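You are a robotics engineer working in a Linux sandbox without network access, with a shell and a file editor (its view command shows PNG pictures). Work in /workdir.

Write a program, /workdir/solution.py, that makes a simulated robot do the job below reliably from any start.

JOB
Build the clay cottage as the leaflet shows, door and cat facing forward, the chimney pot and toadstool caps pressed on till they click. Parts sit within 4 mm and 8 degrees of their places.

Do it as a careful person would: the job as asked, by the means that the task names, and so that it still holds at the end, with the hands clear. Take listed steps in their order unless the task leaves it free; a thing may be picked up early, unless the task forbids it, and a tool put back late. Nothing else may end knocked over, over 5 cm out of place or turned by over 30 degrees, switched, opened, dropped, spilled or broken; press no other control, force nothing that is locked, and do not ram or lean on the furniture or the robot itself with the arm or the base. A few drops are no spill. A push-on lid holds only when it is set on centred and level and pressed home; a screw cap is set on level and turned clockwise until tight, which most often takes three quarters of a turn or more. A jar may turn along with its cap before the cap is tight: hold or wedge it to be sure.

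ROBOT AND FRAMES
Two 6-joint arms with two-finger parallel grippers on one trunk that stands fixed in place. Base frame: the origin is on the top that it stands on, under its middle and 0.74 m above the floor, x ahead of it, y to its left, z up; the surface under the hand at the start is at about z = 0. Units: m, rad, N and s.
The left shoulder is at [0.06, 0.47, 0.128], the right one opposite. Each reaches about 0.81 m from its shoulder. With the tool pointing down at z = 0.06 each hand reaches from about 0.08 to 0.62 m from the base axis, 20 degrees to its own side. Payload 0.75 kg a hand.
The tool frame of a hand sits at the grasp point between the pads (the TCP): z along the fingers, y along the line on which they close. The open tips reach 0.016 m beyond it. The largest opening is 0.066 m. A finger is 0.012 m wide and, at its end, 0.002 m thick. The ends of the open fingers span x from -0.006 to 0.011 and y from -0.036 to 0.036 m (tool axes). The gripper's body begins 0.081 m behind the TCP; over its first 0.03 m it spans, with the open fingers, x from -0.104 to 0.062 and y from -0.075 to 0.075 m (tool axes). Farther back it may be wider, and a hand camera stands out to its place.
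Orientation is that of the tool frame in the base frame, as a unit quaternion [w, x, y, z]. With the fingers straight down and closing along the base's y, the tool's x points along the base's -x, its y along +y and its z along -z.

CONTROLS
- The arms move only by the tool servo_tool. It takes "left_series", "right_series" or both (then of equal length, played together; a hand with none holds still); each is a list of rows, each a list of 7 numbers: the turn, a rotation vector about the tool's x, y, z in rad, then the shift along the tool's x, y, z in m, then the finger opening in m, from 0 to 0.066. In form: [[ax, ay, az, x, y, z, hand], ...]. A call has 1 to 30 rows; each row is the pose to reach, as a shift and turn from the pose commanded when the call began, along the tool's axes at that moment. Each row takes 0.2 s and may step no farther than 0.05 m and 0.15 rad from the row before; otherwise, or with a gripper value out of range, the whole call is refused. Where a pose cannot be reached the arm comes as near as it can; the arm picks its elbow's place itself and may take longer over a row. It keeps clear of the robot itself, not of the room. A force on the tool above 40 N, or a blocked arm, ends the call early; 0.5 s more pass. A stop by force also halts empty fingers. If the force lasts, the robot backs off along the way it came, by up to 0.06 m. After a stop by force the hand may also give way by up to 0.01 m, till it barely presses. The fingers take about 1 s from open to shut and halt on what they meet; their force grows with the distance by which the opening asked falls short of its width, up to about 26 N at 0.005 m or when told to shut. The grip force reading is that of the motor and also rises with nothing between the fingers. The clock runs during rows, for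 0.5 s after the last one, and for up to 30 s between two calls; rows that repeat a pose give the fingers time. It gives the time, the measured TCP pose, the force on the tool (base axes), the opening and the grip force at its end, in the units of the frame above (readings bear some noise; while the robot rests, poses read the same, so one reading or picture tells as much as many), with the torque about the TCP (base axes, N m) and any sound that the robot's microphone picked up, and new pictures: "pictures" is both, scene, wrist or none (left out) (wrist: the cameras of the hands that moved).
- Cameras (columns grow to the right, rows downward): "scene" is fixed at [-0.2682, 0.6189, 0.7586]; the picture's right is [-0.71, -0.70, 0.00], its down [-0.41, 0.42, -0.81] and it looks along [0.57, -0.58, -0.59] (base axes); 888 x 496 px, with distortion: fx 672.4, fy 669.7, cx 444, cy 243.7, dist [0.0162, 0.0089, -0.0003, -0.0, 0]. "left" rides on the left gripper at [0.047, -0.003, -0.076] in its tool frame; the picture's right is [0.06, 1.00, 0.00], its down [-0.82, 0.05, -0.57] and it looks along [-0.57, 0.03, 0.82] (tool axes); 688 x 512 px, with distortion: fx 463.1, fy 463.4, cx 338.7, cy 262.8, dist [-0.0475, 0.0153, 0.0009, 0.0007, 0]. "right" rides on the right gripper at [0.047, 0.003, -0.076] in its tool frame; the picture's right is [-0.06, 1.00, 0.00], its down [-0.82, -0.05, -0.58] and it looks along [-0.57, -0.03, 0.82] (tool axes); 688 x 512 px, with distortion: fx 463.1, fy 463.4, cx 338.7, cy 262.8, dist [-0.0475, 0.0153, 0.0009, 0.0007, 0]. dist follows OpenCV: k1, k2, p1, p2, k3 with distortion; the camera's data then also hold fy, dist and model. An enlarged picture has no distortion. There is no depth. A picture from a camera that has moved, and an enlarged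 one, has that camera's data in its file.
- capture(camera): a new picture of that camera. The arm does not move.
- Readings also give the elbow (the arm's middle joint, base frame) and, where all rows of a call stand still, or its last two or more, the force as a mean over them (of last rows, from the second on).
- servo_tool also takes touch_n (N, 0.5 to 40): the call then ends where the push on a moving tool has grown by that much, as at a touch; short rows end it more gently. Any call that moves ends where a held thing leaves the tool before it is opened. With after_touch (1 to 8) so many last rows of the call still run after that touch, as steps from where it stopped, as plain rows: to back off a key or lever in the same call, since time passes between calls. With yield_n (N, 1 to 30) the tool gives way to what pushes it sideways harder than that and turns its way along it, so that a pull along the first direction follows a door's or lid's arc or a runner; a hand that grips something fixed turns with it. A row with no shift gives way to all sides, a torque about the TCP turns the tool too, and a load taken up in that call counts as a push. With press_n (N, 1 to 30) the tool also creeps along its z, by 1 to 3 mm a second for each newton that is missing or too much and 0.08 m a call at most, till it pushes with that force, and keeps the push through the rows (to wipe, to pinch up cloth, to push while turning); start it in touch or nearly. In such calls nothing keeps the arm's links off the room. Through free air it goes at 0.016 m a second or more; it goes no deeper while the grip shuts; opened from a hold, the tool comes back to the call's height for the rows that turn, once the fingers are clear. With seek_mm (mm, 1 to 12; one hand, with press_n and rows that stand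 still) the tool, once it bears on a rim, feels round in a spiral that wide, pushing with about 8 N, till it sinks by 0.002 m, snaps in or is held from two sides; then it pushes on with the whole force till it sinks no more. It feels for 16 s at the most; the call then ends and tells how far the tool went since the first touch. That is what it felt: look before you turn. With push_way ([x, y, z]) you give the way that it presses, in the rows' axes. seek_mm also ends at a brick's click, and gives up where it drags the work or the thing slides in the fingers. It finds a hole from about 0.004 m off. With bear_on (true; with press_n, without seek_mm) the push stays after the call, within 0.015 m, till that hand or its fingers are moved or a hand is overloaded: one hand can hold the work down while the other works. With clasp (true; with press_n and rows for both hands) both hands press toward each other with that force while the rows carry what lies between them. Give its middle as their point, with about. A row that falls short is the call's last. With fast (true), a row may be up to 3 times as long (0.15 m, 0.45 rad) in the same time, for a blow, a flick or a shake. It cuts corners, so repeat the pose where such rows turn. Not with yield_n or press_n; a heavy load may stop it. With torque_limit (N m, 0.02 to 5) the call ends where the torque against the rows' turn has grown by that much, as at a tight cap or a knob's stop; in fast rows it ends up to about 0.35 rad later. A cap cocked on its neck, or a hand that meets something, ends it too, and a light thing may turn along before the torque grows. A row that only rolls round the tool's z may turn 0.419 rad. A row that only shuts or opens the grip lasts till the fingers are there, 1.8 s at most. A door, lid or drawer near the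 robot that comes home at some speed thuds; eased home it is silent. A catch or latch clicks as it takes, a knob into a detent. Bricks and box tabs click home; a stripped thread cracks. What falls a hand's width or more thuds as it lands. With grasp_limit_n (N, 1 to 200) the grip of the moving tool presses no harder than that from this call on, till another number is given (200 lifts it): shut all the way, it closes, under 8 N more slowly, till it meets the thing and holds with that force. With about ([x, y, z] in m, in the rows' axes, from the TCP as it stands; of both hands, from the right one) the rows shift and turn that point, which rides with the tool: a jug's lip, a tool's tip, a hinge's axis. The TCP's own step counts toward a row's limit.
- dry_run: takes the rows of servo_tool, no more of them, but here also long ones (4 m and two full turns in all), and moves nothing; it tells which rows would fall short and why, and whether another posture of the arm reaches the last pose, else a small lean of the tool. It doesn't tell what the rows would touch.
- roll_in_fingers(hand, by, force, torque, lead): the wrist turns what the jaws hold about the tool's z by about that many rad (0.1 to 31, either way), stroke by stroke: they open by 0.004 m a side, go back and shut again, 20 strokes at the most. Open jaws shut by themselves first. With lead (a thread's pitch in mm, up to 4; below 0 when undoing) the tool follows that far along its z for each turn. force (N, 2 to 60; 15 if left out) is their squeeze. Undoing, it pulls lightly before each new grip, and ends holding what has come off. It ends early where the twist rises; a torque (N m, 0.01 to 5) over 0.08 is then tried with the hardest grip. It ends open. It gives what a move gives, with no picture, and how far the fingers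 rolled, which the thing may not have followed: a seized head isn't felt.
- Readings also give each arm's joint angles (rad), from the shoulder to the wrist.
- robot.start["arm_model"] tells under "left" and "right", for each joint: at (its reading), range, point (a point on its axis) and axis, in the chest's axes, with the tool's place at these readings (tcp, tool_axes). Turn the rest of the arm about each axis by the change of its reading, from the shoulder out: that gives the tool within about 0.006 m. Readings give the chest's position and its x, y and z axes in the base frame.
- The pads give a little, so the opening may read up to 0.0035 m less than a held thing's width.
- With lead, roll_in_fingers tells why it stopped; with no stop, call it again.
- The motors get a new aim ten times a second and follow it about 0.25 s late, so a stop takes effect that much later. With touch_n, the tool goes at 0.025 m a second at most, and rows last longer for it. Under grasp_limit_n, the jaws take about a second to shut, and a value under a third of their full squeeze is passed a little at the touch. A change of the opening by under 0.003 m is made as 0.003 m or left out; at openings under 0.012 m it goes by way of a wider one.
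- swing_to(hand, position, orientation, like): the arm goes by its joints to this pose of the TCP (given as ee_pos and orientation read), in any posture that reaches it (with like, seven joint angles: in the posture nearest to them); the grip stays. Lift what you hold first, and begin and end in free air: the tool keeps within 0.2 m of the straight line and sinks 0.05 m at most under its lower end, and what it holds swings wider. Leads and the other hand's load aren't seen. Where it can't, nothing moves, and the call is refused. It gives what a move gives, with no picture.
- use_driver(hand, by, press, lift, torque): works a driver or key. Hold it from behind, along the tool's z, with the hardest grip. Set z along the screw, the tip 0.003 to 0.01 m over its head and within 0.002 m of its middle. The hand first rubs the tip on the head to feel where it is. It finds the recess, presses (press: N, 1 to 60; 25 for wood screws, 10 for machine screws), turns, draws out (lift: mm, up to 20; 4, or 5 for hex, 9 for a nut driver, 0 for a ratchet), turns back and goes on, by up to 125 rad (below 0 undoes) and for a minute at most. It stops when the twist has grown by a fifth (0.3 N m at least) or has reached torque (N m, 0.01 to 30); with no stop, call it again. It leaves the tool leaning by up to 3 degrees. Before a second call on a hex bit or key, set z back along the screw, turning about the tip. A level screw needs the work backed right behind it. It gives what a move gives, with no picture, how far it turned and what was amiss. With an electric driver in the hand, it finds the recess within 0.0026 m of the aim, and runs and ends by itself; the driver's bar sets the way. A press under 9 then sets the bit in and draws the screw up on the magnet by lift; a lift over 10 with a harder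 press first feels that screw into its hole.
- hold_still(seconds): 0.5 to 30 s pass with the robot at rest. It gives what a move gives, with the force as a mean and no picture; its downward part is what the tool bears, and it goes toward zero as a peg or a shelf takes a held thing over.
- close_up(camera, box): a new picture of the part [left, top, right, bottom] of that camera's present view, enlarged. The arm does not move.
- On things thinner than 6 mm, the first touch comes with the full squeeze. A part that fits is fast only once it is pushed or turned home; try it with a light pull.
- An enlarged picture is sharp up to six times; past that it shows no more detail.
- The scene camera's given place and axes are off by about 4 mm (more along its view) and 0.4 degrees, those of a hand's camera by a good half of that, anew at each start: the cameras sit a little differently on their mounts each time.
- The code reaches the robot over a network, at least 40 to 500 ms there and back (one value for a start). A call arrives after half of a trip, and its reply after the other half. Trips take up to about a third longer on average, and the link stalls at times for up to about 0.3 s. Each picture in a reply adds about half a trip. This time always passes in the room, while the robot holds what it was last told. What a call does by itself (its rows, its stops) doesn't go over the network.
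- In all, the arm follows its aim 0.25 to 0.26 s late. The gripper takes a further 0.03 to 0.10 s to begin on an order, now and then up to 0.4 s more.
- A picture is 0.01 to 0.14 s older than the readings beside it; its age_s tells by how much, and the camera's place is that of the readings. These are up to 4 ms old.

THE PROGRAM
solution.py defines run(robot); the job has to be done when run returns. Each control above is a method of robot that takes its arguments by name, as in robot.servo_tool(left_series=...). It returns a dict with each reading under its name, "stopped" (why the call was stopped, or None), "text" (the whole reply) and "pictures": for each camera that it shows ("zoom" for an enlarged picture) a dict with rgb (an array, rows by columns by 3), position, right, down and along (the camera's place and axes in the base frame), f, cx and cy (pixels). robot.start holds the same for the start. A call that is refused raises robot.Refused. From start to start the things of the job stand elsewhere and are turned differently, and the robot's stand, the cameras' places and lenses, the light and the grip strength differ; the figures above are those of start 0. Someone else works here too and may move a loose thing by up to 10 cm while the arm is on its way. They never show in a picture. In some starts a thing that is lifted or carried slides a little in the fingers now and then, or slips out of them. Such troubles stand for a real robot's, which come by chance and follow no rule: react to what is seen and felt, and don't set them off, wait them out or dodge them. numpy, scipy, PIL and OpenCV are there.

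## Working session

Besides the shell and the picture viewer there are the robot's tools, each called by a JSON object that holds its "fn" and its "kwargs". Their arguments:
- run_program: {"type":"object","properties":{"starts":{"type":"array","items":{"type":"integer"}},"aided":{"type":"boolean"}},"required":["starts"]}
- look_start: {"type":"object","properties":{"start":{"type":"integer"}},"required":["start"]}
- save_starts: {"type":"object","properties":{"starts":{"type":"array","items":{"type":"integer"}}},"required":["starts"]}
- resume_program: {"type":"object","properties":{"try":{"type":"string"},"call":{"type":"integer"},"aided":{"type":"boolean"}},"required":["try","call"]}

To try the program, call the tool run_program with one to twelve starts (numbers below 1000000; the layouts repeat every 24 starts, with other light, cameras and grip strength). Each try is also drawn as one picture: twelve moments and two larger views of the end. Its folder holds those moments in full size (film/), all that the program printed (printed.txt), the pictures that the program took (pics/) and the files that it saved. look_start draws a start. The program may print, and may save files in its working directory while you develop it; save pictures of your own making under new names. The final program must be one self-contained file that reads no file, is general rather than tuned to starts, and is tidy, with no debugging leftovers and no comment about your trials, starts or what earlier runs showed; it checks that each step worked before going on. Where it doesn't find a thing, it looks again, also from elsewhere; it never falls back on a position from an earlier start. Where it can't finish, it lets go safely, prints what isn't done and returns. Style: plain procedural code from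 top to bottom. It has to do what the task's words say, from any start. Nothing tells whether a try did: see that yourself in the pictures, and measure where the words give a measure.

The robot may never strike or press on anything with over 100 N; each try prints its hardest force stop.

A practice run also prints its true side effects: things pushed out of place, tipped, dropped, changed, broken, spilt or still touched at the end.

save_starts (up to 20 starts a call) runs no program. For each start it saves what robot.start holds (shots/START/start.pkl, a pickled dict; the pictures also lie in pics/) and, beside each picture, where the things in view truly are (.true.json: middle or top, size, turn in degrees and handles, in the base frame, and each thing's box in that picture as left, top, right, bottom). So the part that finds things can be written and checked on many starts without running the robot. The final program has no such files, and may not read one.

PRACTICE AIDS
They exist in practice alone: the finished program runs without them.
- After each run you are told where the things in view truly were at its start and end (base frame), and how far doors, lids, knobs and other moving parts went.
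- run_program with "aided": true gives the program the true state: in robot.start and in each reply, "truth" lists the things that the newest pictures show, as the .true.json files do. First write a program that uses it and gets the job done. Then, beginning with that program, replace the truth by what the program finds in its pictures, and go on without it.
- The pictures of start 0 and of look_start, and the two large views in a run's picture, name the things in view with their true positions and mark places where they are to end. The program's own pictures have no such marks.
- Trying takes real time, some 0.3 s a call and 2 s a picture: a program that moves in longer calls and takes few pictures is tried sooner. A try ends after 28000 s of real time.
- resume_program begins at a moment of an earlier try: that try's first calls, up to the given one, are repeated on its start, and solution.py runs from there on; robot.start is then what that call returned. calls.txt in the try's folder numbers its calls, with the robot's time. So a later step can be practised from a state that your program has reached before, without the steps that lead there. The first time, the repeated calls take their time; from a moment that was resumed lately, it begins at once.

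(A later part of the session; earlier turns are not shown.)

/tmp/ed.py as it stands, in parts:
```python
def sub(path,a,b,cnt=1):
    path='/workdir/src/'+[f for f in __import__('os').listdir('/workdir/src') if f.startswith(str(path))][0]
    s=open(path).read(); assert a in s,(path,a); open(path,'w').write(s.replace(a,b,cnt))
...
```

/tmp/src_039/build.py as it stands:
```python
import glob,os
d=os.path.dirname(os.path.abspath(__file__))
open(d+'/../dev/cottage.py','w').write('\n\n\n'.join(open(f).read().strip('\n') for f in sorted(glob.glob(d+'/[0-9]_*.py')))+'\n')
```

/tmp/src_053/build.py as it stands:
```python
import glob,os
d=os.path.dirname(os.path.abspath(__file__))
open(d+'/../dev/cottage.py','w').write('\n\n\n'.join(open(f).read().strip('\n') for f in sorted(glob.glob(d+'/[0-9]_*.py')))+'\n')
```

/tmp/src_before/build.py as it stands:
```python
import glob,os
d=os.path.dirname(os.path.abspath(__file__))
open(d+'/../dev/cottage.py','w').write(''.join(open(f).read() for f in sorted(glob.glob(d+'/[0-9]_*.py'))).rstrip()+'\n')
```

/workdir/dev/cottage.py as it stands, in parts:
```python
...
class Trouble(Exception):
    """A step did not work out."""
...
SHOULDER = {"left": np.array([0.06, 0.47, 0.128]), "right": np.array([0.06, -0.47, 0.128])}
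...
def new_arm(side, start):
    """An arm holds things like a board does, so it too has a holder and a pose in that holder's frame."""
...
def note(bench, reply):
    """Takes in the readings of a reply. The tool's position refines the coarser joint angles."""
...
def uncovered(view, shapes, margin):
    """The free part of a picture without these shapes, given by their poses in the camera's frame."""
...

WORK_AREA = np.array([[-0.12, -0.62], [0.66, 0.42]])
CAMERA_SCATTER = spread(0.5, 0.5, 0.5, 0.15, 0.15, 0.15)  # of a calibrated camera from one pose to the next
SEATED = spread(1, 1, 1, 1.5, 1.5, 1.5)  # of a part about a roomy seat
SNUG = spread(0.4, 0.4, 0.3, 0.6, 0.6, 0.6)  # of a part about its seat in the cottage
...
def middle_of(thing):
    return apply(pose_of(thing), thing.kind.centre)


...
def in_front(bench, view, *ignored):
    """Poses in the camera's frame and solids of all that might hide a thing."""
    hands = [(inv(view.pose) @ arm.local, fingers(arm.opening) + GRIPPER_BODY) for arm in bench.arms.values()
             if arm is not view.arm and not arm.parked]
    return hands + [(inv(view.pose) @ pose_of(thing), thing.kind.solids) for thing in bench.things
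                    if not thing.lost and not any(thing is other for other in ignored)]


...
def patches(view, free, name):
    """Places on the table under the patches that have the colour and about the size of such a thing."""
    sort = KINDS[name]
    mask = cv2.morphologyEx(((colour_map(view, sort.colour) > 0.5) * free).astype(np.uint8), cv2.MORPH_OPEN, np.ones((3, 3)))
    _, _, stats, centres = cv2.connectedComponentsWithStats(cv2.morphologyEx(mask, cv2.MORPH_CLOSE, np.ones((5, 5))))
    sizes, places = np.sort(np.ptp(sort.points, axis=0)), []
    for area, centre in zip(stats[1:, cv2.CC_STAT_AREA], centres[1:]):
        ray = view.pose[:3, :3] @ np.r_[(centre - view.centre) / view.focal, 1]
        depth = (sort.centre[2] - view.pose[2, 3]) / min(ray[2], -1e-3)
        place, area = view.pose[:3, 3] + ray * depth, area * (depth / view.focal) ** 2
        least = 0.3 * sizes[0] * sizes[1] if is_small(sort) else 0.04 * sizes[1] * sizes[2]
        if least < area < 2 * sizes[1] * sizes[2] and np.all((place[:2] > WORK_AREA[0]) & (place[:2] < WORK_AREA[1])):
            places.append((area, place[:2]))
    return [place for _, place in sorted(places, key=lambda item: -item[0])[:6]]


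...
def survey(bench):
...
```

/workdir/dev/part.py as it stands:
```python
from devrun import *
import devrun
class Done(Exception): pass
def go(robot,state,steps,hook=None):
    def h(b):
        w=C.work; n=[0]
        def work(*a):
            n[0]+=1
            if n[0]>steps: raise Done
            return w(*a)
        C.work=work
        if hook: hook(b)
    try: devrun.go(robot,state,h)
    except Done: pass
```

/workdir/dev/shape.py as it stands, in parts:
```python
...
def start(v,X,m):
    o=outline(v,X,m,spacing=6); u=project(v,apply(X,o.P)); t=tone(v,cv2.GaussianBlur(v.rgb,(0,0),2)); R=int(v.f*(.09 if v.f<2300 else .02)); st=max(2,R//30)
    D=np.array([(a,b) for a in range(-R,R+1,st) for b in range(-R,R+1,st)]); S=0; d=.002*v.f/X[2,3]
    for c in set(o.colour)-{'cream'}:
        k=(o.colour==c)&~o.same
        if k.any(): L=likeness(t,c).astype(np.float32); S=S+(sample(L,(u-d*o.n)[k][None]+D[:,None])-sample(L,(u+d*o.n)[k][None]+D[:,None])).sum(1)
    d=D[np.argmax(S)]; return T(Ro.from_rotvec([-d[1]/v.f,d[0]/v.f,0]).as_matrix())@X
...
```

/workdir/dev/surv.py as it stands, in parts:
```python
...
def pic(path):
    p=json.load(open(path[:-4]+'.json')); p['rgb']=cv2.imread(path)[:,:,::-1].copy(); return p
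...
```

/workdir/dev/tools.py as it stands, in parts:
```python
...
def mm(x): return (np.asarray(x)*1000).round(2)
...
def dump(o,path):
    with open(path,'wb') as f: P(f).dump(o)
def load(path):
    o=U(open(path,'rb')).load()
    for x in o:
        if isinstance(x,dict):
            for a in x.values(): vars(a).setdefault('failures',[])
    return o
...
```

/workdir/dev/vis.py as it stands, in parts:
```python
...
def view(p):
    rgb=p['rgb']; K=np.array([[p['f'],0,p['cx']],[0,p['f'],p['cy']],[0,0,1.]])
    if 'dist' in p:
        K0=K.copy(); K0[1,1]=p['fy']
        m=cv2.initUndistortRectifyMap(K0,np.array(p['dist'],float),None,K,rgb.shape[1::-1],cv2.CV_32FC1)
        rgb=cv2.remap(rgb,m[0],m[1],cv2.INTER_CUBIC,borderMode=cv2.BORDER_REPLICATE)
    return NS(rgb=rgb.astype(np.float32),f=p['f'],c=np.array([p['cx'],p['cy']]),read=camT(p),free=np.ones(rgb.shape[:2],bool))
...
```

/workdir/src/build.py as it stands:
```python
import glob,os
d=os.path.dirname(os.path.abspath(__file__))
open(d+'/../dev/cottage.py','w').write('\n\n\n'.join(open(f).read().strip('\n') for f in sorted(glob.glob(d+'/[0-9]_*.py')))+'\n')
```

View /tmp/mids.jpg

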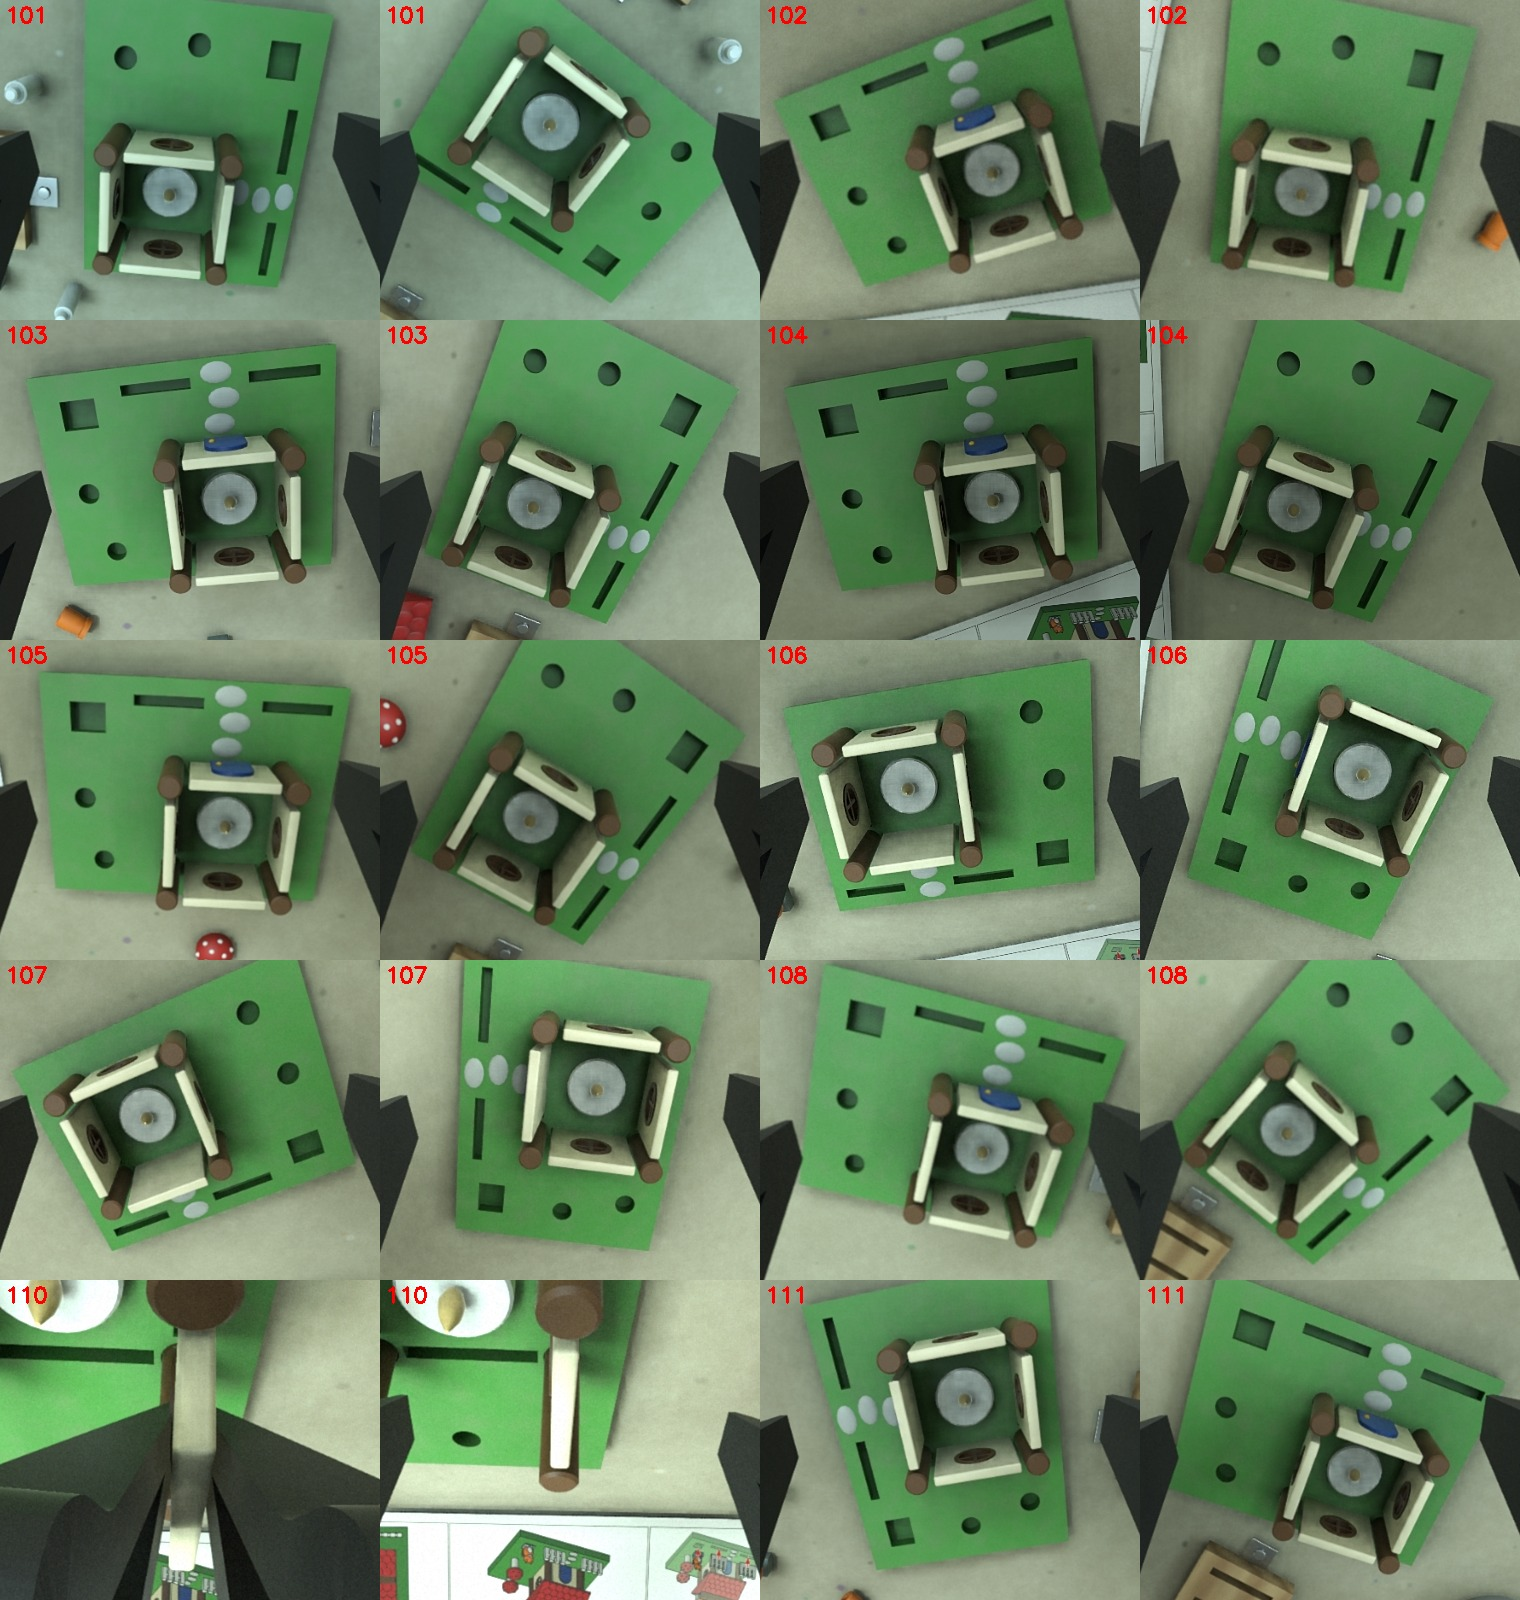

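View /workdir/runs/053_start108/film.png

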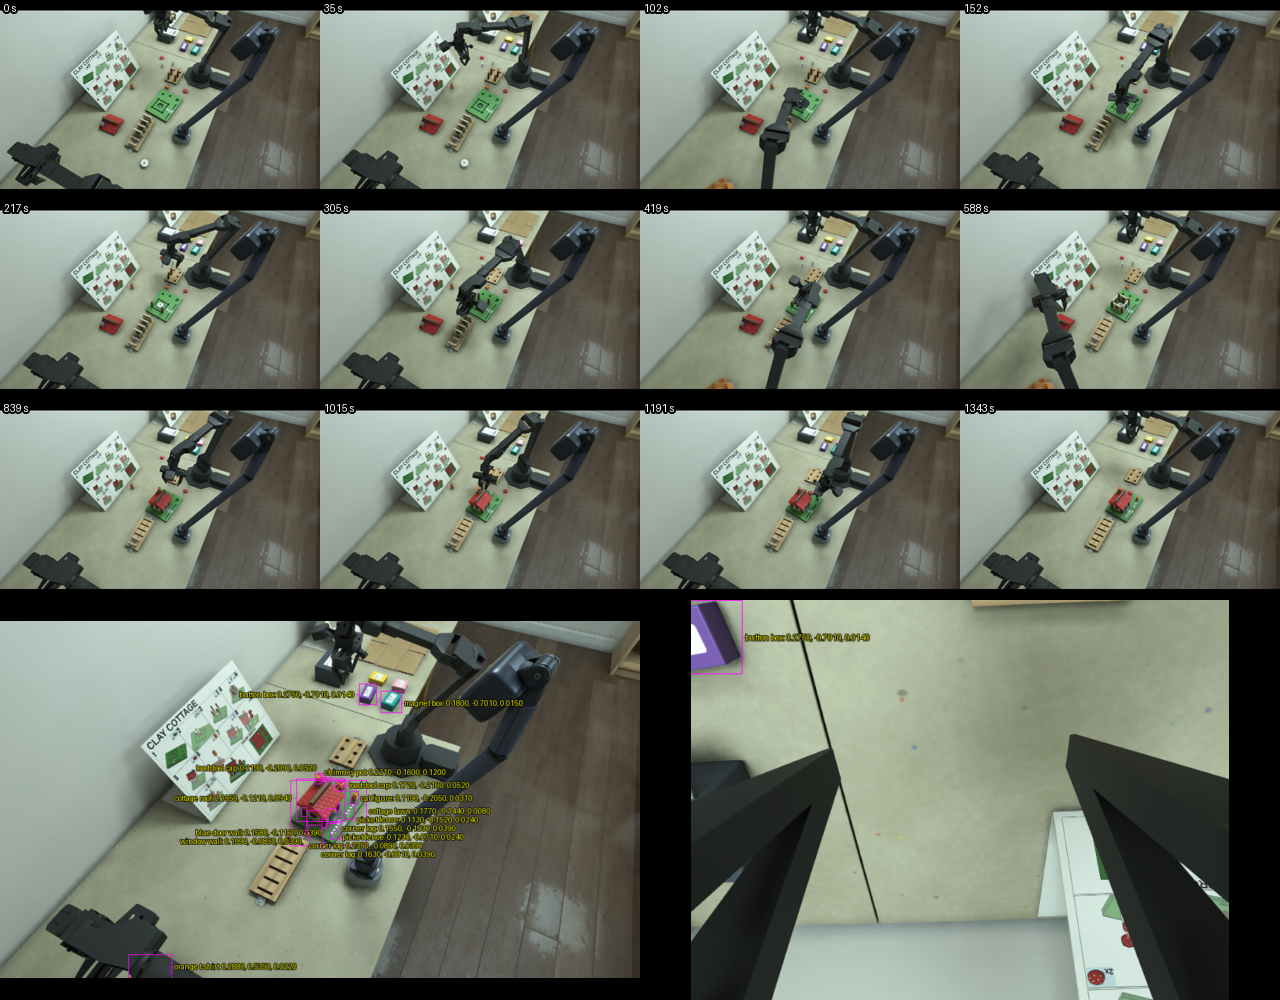

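```bash
cd /workdir; grep -l "no hand can carry" runs/03[2-9]*/printed.txt runs/05*/printed.txt; cat > /tmp/sheet.py <<'E'
import sys,glob,os,cv2,numpy as np
d,a,b,out=sys.argv[1],int(sys.argv[2]),int(sys.argv[3]),sys.argv[4]
fs=sorted(glob.glob('/workdir/runs/'+d+'/pics/*.png'),key=lambda f:int(os.path.basename(f).split('_')[0]))[a:b]; t=[]
for k,f in enumerate(fs):
    im=cv2.resize(cv2.imread(f),(275,205),interpolation=cv2.INTER_AREA); cv2.putText(im,'%d %s'%(a+k,os.path.basename(f)[:-4]),(3,15),0,.5,(0,0,255),1); t.append(im)
t+=[np.zeros_like(t[0])]*(-len(t)%6)
cv2.imwrite(out,np.vstack([np.hstack(t[i:i+6]) for i in range(0,len(t),6)]),[1,90])
E
python3 /tmp/sheet.py 053_start110 72 84 /tmp/a.jpg; python3 /tmp/sheet.py 053_start108 100 136 /tmp/b.jpg
```

```text
runs/034_start70/printed.txt
runs/053_start108/printed.txt
```

View /tmp/a.jpg

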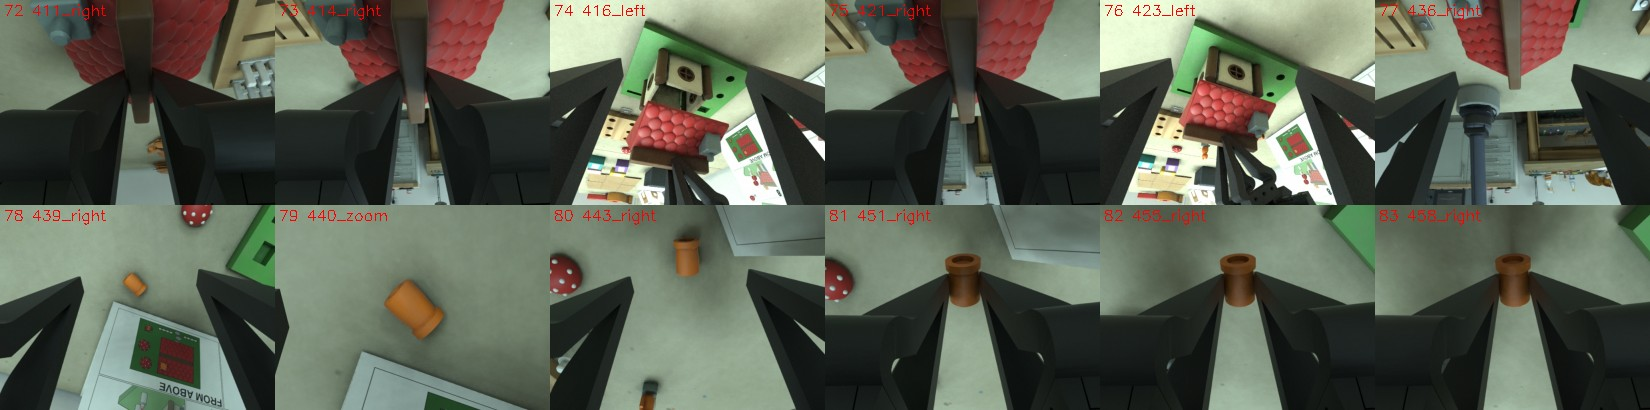

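View /tmp/b.jpg

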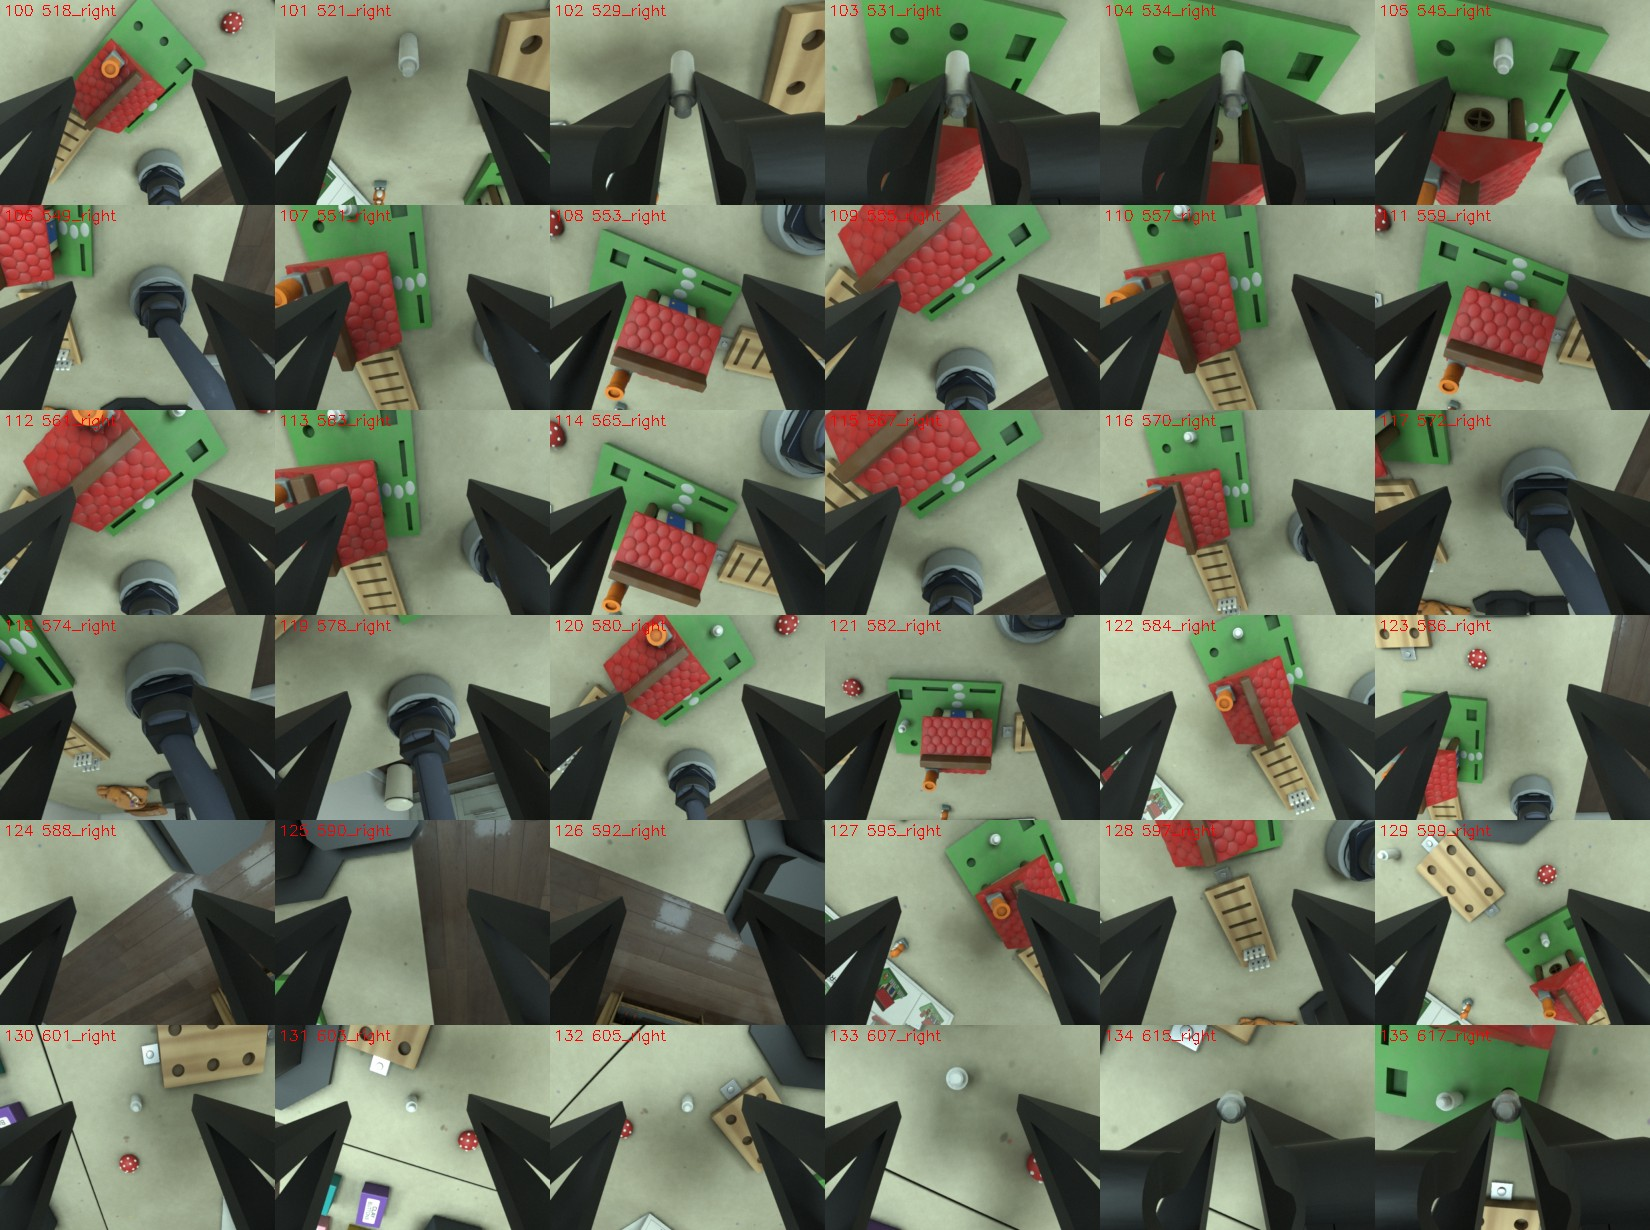

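```bash
cd /workdir; sed -n 1,75p src/6_plans.py; cat dev/glare.py; python3 /tmp/sheet.py 053_start110 60 72 /tmp/a.jpg
```

```text
# ---------------------------------------------------------------- grips and free ways

def grips(height, width, headings, tilts, cost=0.0, at=(0, 0), rolls=(0,), leeway=0.0):
    """Ways to hold a part: the tool's pose in the part's frame, with the fingertips at this height."""
    return [Record(width=width * MM, cost=cost + (tilt / 25) ** 2, leeway=leeway * MM,
                   tool=shift(at[0] * MM, at[1] * MM, height * MM) @ turn("z", heading * DEG) @ turn("y", np.pi - tilt * DEG)
                   @ turn("z", roll * DEG) @ shift(*-PINCH))
            for heading, tilt, roll in product(headings, tilts, rolls)]


def edge_grips(height, width, headings):
    """Ways to hold by its edges a thin part that lies flat, with the fingertips just clear of what it lies on."""
    return [grip for heading, tilt in product(headings, SLANTS)
            for grip in grips(height, width, [heading], [tilt], at=(0, -1.8 * np.sign(tilt * (180 - heading))), leeway=-1.5)]


TAKING_GAP, LEAVING_GAP = 0.012, 0.008  # how much wider than a part the fingers open
EASY_CARRY = 12
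TABLE_SPOTS = [np.array([x, y, 0]) for x in np.arange(0.10, 0.46, 0.015) for y in np.arange(-0.36, 0.14, 0.015)]
STORED_IN = {"door": ("door", "wall"), "wall": ("door", "wall"), "fence": ("fence", "door", "wall"), "log": ("log",)}
TILTS = (0, -10, 10, -20, 20, -30, 30)
SLANTS = (-45, 45, -55, 55, -35, 35, -90, 90)
GRIPS = {
    "light": grips(13.5, 38, [0], TILTS[:5]),
    "log": grips(46, 14, [0], TILTS),
    "wall": grips(46, 6, [0], TILTS),
    "door": grips(46, 6, [0, 180], TILTS),
    "roof": grips(43, 12, [0, 180], TILTS[:5], at=(1, 0)) + grips(44.5, 12, [0, 180], TILTS[5:], at=(1, 0)),
    "pot": grips(13, 17.8, [0], (-75, -65, -55, -45), -4) + grips(13, 17.8, [0], (-110, -90), -7)
    + grips(13, 17.8, [0], TILTS[:3] + (45, 55)),
    "stem": grips(21, 14, [0], TILTS),
    "cap": grips(2.5, 32, [0], TILTS[:5]),
    "cat": grips(20, 19.7, [90, 270], TILTS),
    "fence": grips(22, 43.7, [90], TILTS + (-40, 40)),
}
SPARE_GRIPS = {  # for a part that lies awkwardly or has fallen over
    "light": grips(11, 38, [0], SLANTS),
    "log": grips(46, 14, [0], SLANTS),
    "wall": grips(59, 6, [0], TILTS, 3) + edge_grips(48, 52, [90]),
    "door": grips(59, 6, [0, 180], TILTS, 3) + edge_grips(48, 52, [90, 270]),
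    "roof": [],
    "pot": grips(13, 17.8, [0], (70, 90, 110, -125, 125, -135, 135, -145, 145), -7) + grips(13, 26, [0], [90], -7, rolls=(-90, 90)),
    "stem": grips(27, 14, [0], TILTS + SLANTS),
    "cap": [],
    "cat": grips(20, 19.7, [90, 270], SLANTS) + grips(26, 18, [0, 180], SLANTS + TILTS, 2, (0, -0.5)),
    "fence": grips(29, 43.7, [90], TILTS + SLANTS, 2) + edge_grips(26, 43.7, [90]),
}

ROBOT_SKIN = skin([solid(rod(0, 0, 0, 38, 50), "black"), solid(rod(0, 0, 38, 85, 38), "black"),
                   solid(np.vstack([ring(0, 0, 60, 27), ring(-110, 0, 480, 27)]), "black")]
                  + [solid(rod(60, y, low, high, radius), "black")
                     for y in (-470, 470) for low, high, radius in ((0, 22, 108), (22, 85, 72), (85, 170, 55))], 0.012)
# The controller keeps a hand off the arms' feet and the trunk: a point of the tool, one of the robot, and their least distance.
GUARDS = np.array([[*point, 60, y, 13, least] for y in (-470, 470)
                   for point, least in (((0, 30, -25), 152), ((0, -30, -25), 152), ((-20, 0, -150), 215))]
                  + [[-10, 0, -65, x, 0, z, 120] for x, z in ((0, 50), (-55, 170))]) * MM
HAND_SKIN = skin(fingers(WIDE_OPEN) + GRIPPER_BODY, 0.015)


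def obstacles(bench, *ignored):
    """Points on all that the hand must stay clear of."""
    return np.vstack([ROBOT_SKIN] + [apply(pose_of(thing), thing.kind.skin) for thing in bench.things
                                     if not thing.lost and not any(thing is other for other in ignored)])


def other_arm(bench, arm):
    return bench.arms["left" if arm.side == "right" else "right"]


def around_arm(bench, arm):
    """The obstacles for a hand on its way, among them the other hand."""
    held = family(bench, arm.load) if arm.load else []
    return np.vstack([obstacles(bench, *held), apply(other_arm(bench, arm).local, HAND_SKIN)])


import os; os.environ['OMP_NUM_THREADS']=os.environ['OPENBLAS_NUM_THREADS']='1'
import sys; sys.path.insert(0,'/workdir/dev')
from surv import *
import surv
run_=sys.argv[1]
class R2(Replay):
    def __getattr__(s,n):
        def g(**k):
            name,_,r=s.calls[s.k]; s.k+=1
            if name!=n: raise Trouble('replay ends')
            r=dict(r)
            if k.get('pictures'): f=s.pics.pop(0); r['pictures']={f.split('_')[-1][:-4]:pic(f)}
            return r
        return g
R=R2(run_); b=Record(robot=R,arms={s:new_arm(s,R.start) for s in SHOULDER},things=[],clicks=0)
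for s,a in b.arms.items():
    ref=pickle.load(open('/workdir/shots/0/start.pkl','rb')); a.mount=new_arm(s,ref).mount
note(b,R.start); V=[]; s0=C.snap
def sn(*a): v=s0(*a); V.append(v); return v
C.snap=sn
try: C.survey(b)
except Trouble as e: print(e)
for v in V: camera_doubt(v); v.maps={}
b.robot=None
dump((V,b.arms,b.things),'/workdir/v/glare.pkl')
print(len(V),[(t.name,mm(middle_of(t))[:2].round().tolist()) for t in b.things if t.holder is None])
```

View /tmp/a.jpg

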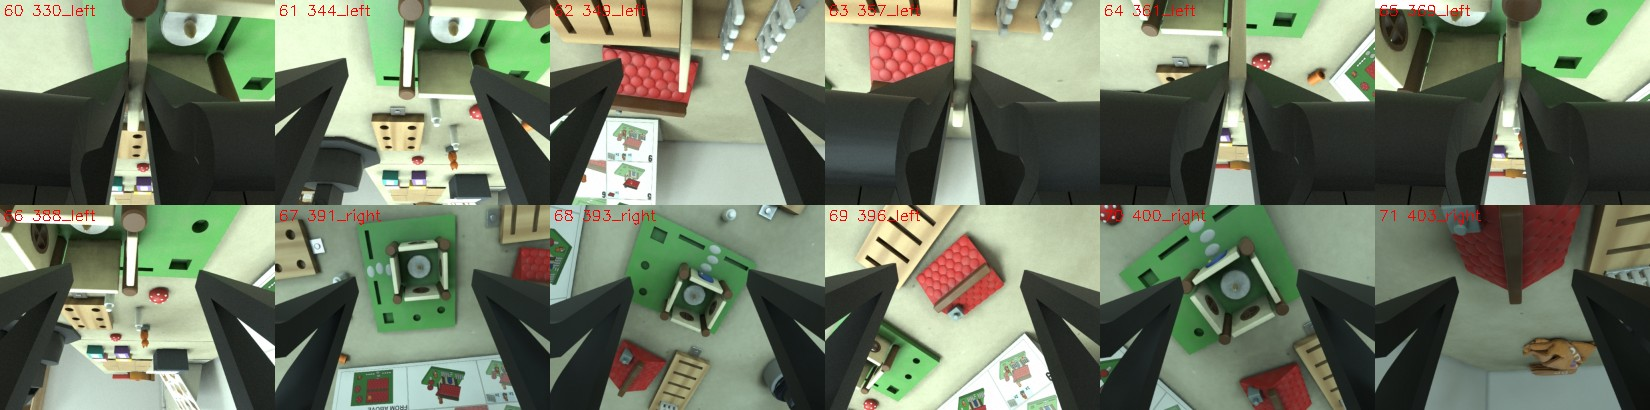

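```bash
cd /workdir; cat dev/stub_survey.py; cp dev/stub_survey.py solution.py
```

```text
import sys; sys.path.insert(0,'/workdir/dev')
import part
def run(robot): part.go(robot,None,0)
```

{"fn": "run_program", "kwargs": {"starts": [108]}}

```text
start 108: the program ran to its end; ended at 73 s after 36 calls; force stops 0; side effects: none; picture: runs/054_start108/film.png
truly, at the start (base frame, m): cottage lawn middle [0.177, -0.144, 0.008], turned -97.0 degrees; battery tea light middle [0.111, 0.229, 0.018], turned -30.0 degrees; blue door wall middle [0.215, 0.004, 0.039], turned 0.0 degrees; window wall middle [0.215, 0.039, 0.039], turned 0.0 degrees; window wall middle [0.215, 0.073, 0.039], turned 0.0 degrees; window wall middle [0.215, 0.107, 0.039], turned 0.0 degrees; corner log middle [0.196, -0.346, 0.039], turned -90.0 degrees; corner log middle [0.196, -0.39, 0.039], turned -90.0 degrees; corner log middle [0.244, -0.346, 0.039], turned -90.0 degrees; corner log middle [0.244, -0.39, 0.039], turned -90.0 degrees; cottage roof middle [0.391, 0.114, 0.028], turned 3.0 degrees; toadstool stem middle [0.336, -0.442, 0.023], turned -171.0 degrees; toadstool stem middle [0.276, -0.494, 0.023], turned -167.0 degrees; picket fence middle [0.215, 0.175, 0.024], turned 0.0 degrees; picket fence middle [0.215, 0.141, 0.024], turned 0.0 degrees; cat figure middle [0.426, -0.173, 0.026], turned -14.0 degrees
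truly, at the end (base frame, m): cottage lawn middle [0.177, -0.144, 0.008], turned -97.0 degrees; battery tea light middle [0.111, 0.229, 0.018], turned -30.0 degrees; blue door wall middle [0.215, 0.004, 0.039], turned 0.0 degrees; window wall middle [0.215, 0.039, 0.039], turned 0.0 degrees; window wall middle [0.215, 0.073, 0.039], turned 0.0 degrees; window wall middle [0.215, 0.107, 0.039], turned 0.0 degrees; corner log middle [0.196, -0.346, 0.039], turned -90.0 degrees; corner log middle [0.196, -0.39, 0.039], turned -90.0 degrees; corner log middle [0.244, -0.346, 0.039], turned -90.0 degrees; corner log middle [0.244, -0.39, 0.039], turned -90.0 degrees; cottage roof middle [0.391, 0.114, 0.028], turned 3.0 degrees; toadstool stem middle [0.336, -0.442, 0.023], turned -171.0 degrees; toadstool stem middle [0.276, -0.494, 0.023], turned -167.0 degrees; picket fence middle [0.215, 0.175, 0.024], turned 0.0 degrees; picket fence middle [0.215, 0.141, 0.024], turned 0.0 degrees; cat figure middle [0.426, -0.173, 0.026], turned -14.0 degrees
calls 36 clock 73.0
```

```bash
cd /workdir; cp dev/cottage_053.py solution.py; ls -d runs/054*; grep survey runs/054_start108/log.txt | cut -c1-700
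```

```text
runs/054_start108
survey [('lawn', [181.0, -145.0], -97), ('rack', [222.0, 89.0], 0), ('stand', [222.0, -391.0], -1), ('roof', [399.0, 113.0], 2), ('leaflet', [562.0, -162.0], 0), ('cap', [381.0, -526.0], 2), ('cap', [104.0, -304.0], -3), ('cat', [430.0, -176.0], -13), ('pot', [226.0, -280.0], -4), ('light', [119.0, 230.0], -4), ('stem', [337.0, -444.0], -8), ('stem', [277.0, -496.0], -10)]
```

```bash
cd /workdir; head -40 runs/053_start108/calls.txt | tail -12 | tr '\n' ';'; echo; ls runs/053_start108/pics/*.png | head -24 | xargs -n1 basename | tr '\n' ' '; echo; ls runs/054_start108/pics/*.png | xargs -n1 basename | tr '\n' ' '; echo
cat > dev/stems.py <<'E'
import sys; sys.path.insert(0,'/workdir/dev')
from surv import *
class R2(Replay):
    def __getattr__(s,n):
        def g(**k):
            if s.k>=len(s.calls): raise Trouble('replay ends')
            name,_,r=s.calls[s.k]; s.k+=1
            if name!=n: raise Trouble('replay ends')
            r=dict(r)
            if k.get('pictures'): f=s.pics.pop(0); r['pictures']={f.split('_')[-1][:-4]:pic(f)}
            return r
        return g
R=R2(sys.argv[1])
if len(sys.argv)>2: R.pics=sorted(glob.glob('/workdir/runs/'+sys.argv[2]+'/pics/*.png'),key=lambda f:int(os.path.basename(f).split('_')[0]))[3:]
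b=Record(robot=R,arms={s:new_arm(s,R.start) for s in SHOULDER},things=[],clicks=0)
for s,a in b.arms.items(): a.mount=new_arm(s,pickle.load(open('/workdir/shots/0/start.pkl','rb'))).mount
note(b,R.start); s0=C.search; V=[]
def se(bench,view,name,*a,**k):
    f=s0(bench,view,name,*a,**k)
    if name=='stem':
        V.append(view); print('view',view.arm.side,mm(view.pose[:3,3]).round(),'patches',[mm(p).round().tolist() for p in patches(view,uncovered(view,in_front(bench,view),3),name)],'fits',[(mm((view.pose@x.seen)[:2,3]).round().tolist(),round(x.score,2),round(x.share,2),x.count) for x in f])
    return f
C.search=se
try: C.survey(b)
except Trouble as e: print(e)
print([(t.name,mm(middle_of(t))[:2].round().tolist()) for t in b.things if t.name=='stem'])
b.robot=None; dump((V,b.arms,b.things),'/workdir/v/stems.pkl')
E
python3 dev/stems.py 054_start108 053_start108; python3 dev/stems.py 054_start108 | tail -5
```

```text
29 34.6 s servo_tool;30 36.3 s swing_to;31 68.9 s swing_to;32 69.6 s servo_tool;33 70.7 s servo_tool;34 71.9 s servo_tool;35 73.5 s servo_tool;36 75.3 s servo_tool;37 76.5 s servo_tool;38 77.8 s servo_tool;39 79.2 s servo_tool;40 80.0 s servo_tool;
000_left.png 000_right.png 000_scene.png 002_left.png 004_left.png 007_left.png 009_left.png 011_left.png 015_right.png 018_right.png 020_right.png 022_right.png 025_right.png 027_right.png 030_right.png 032_right.png 034_right.png 039_left.png 048_left.png 051_left.png 057_left.png 078_left.png 082_right.png 091_right.png 
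000_left.png 000_right.png 000_scene.png 002_left.png 004_left.png 007_left.png 009_left.png 011_left.png 015_right.png 018_right.png 020_right.png 022_right.png 025_right.png 027_right.png 030_right.png 032_right.png 034_right.png 039_right.png 041_right.png 043_right.png 
view right [ 318. -253.  323.] patches [] fits []
view left [277. 122. 322.] patches [] fits []
view left [298. 229. 335.] patches [[574.0, 50.0]] fits []
view right [ 343. -454.  354.] patches [[337.0, -444.0]] fits [([338.0, -445.0], 0.47, np.float64(0.86), 24)]
view right [ 330. -363.  333.] patches [] fits []
view right [ 184. -402.  321.] patches [[340.0, -446.0], [279.0, -499.0]] fits [([339.0, -444.0], 0.31, np.float64(0.87), 33)]
view left [ 95. 138. 239.] patches [] fits []
view right [ 245. -170.  300.] patches [] fits []
view left [ 77. 190. 337.] patches [[45.0, -13.0], [4.0, -64.0], [10.0, 35.0], [-103.0, 112.0]] fits []
view right [ 128. -155.  273.] patches [] fits []
view right [  80. -306.  334.] patches [[30.0, -376.0], [-0.0, -393.0]] fits []
view left [264. 159. 288.] patches [[29.0, -38.0]] fits []
view right [ 144. -392.  290.] patches [[134.0, -403.0]] fits []
view right [ 255. -302.  273.] patches [[34.0, 38.0]] fits []
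view right [ 254. -302.  273.] patches [[34.0, 35.0]] fits []
view right [ 369. -536.  288.] patches [[272.0, -493.0]] fits []
view right [ 368. -400.  288.] patches [] fits []
view right [ 192. -506.  289.] patches [[278.0, -496.0], [93.0, -490.0]] fits [([277.0, -496.0], 0.31, np.float64(0.86), 38)]
[('stem', [338.0, -444.0]), ('stem', [277.0, -496.0])]Traceback (most recent call last):
  File "/workdir/dev/stems.py", line 24, in <module>
    try: C.survey(b)
         ~~~~~~~~^^^
  File "/workdir/dev/cottage.py", line 1501, in survey
    views.append(look_at(bench, bench.arms[side], np.array([x, y, 0]), 0.3, around))
                 ~~~~~~~^^^^^^^^^^^^^^^^^^^^^^^^^^^^^^^^^^^^^^^^^^^^^^^^^^^^^^^^^^^
  File "/workdir/dev/cottage.py", line 1473, in look_at
    return snap(bench, arm)
  File "/workdir/dev/cottage.py", line 658, in snap
    return view_of(arm, play(bench, arm, [arm.aim], pictures="wrist")["pictures"][arm.side])
                        ~~~~~~~~~~~~~~~~~~~~~~~~~~~~~~~~~~~~~~~~~~~~~~~~~~~~~~~~~^^^^^^^^^^
KeyError: 'right'
```

```bash
cd /workdir; python3 - <<'E'
import sys; sys.path.insert(0,'/workdir/dev')
from ed import *
sub(5,'''WORK_AREA = np.array([[-0.12, -0.62], [0.66, 0.42]])
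''','''WORK_AREA = np.array([[-0.12, -0.62], [0.66, 0.42]])
TRUNK_FOOT = 0.072  # a patch this near the origin lies on the trunk's grey foot
''')
sub(5,'''        if least < area < 2 * sizes[1] * sizes[2] and np.all((place[:2] > WORK_AREA[0]) & (place[:2] < WORK_AREA[1])):
''','''        within = np.all((place[:2] > WORK_AREA[0]) & (place[:2] < WORK_AREA[1])) and norm(place[:2]) > TRUNK_FOOT
        if within and least < area < 2 * sizes[1] * sizes[2]:
''')
E
python3 src/build.py; python3 dev/stems.py 054_start108 | tail -11 | cut -c1-170; python3 dev/surv.py 038_start77 052_start253 | cut -c1-520; diff dev/cottage_053.py dev/cottage.py; cp dev/cottage.py solution.py; cp dev/cottage.py dev/cottage_055.py
```

```text
view right [ 244. -170.  300.] patches [] fits []
view right [ 128. -156.  273.] patches [] fits []
view left [ 76. 190. 337.] patches [[-103.0, 111.0]] fits []
view right [  80. -307.  334.] patches [[26.0, -378.0]] fits []
view left [264. 158. 288.] patches [] fits []
view right [ 143. -392.  290.] patches [[133.0, -403.0]] fits []
view right [ 254. -302.  273.] patches [] fits []
view right [ 369. -536.  288.] patches [[272.0, -493.0]] fits []
view right [ 368. -400.  288.] patches [] fits []
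view right [ 192. -506.  289.] patches [[278.0, -496.0], [93.0, -490.0]] fits [([277.0, -496.0], 0.31, np.float64(0.86), 38)]
[('stem', [338.0, -444.0]), ('stem', [277.0, -496.0])]
038_start77 45s [('lawn', [181.0, -153.0], 180), ('rack', [219.0, 143.0], 0), ('stand', [223.0, -338.0], 0), ('roof', [360.0, 115.0], 50), ('leaflet', [561.0, -108.0], -3), ('cap', [403.0, -70.0], -7), ('cap', [312.0, -355.0], -3), ('cat', [298.0, -306.0], 174), ('pot', [102.0, -3.0], -20), ('light', [64.0, 73.0], -4), ('stem', [145.0, -267.0], -11), ('stem', [308.0, -241.0], 6)]
052_start253 36s [('lawn', [361.0, -161.0], 43), ('rack', [262.0, 89.0], 0), ('stand', [266.0, -392.0], 0), ('roof', [523.0, 260.0], -135), ('leaflet', [587.0, -83.0], 1), ('cap', [153.0, -334.0], -3), ('cap', [197.0, -468.0], 14), ('cat', [289.0, -519.0], -112), ('pot', [172.0, -169.0], -21), ('light', [382.0, 145.0], 3), ('stem', [343.0, -408.0], 10), ('stem', [412.0, -339.0], 14)]
671a672
> TRUNK_FOOT = 0.072  # a patch this near the origin lies on the trunk's grey foot
781c782,783
<         if least < area < 2 * sizes[1] * sizes[2] and np.all((place[:2] > WORK_AREA[0]) & (place[:2] < WORK_AREA[1])):
---
>         within = np.all((place[:2] > WORK_AREA[0]) & (place[:2] < WORK_AREA[1])) and norm(place[:2]) > TRUNK_FOOT
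>         if within and least < area < 2 * sizes[1] * sizes[2]:
```

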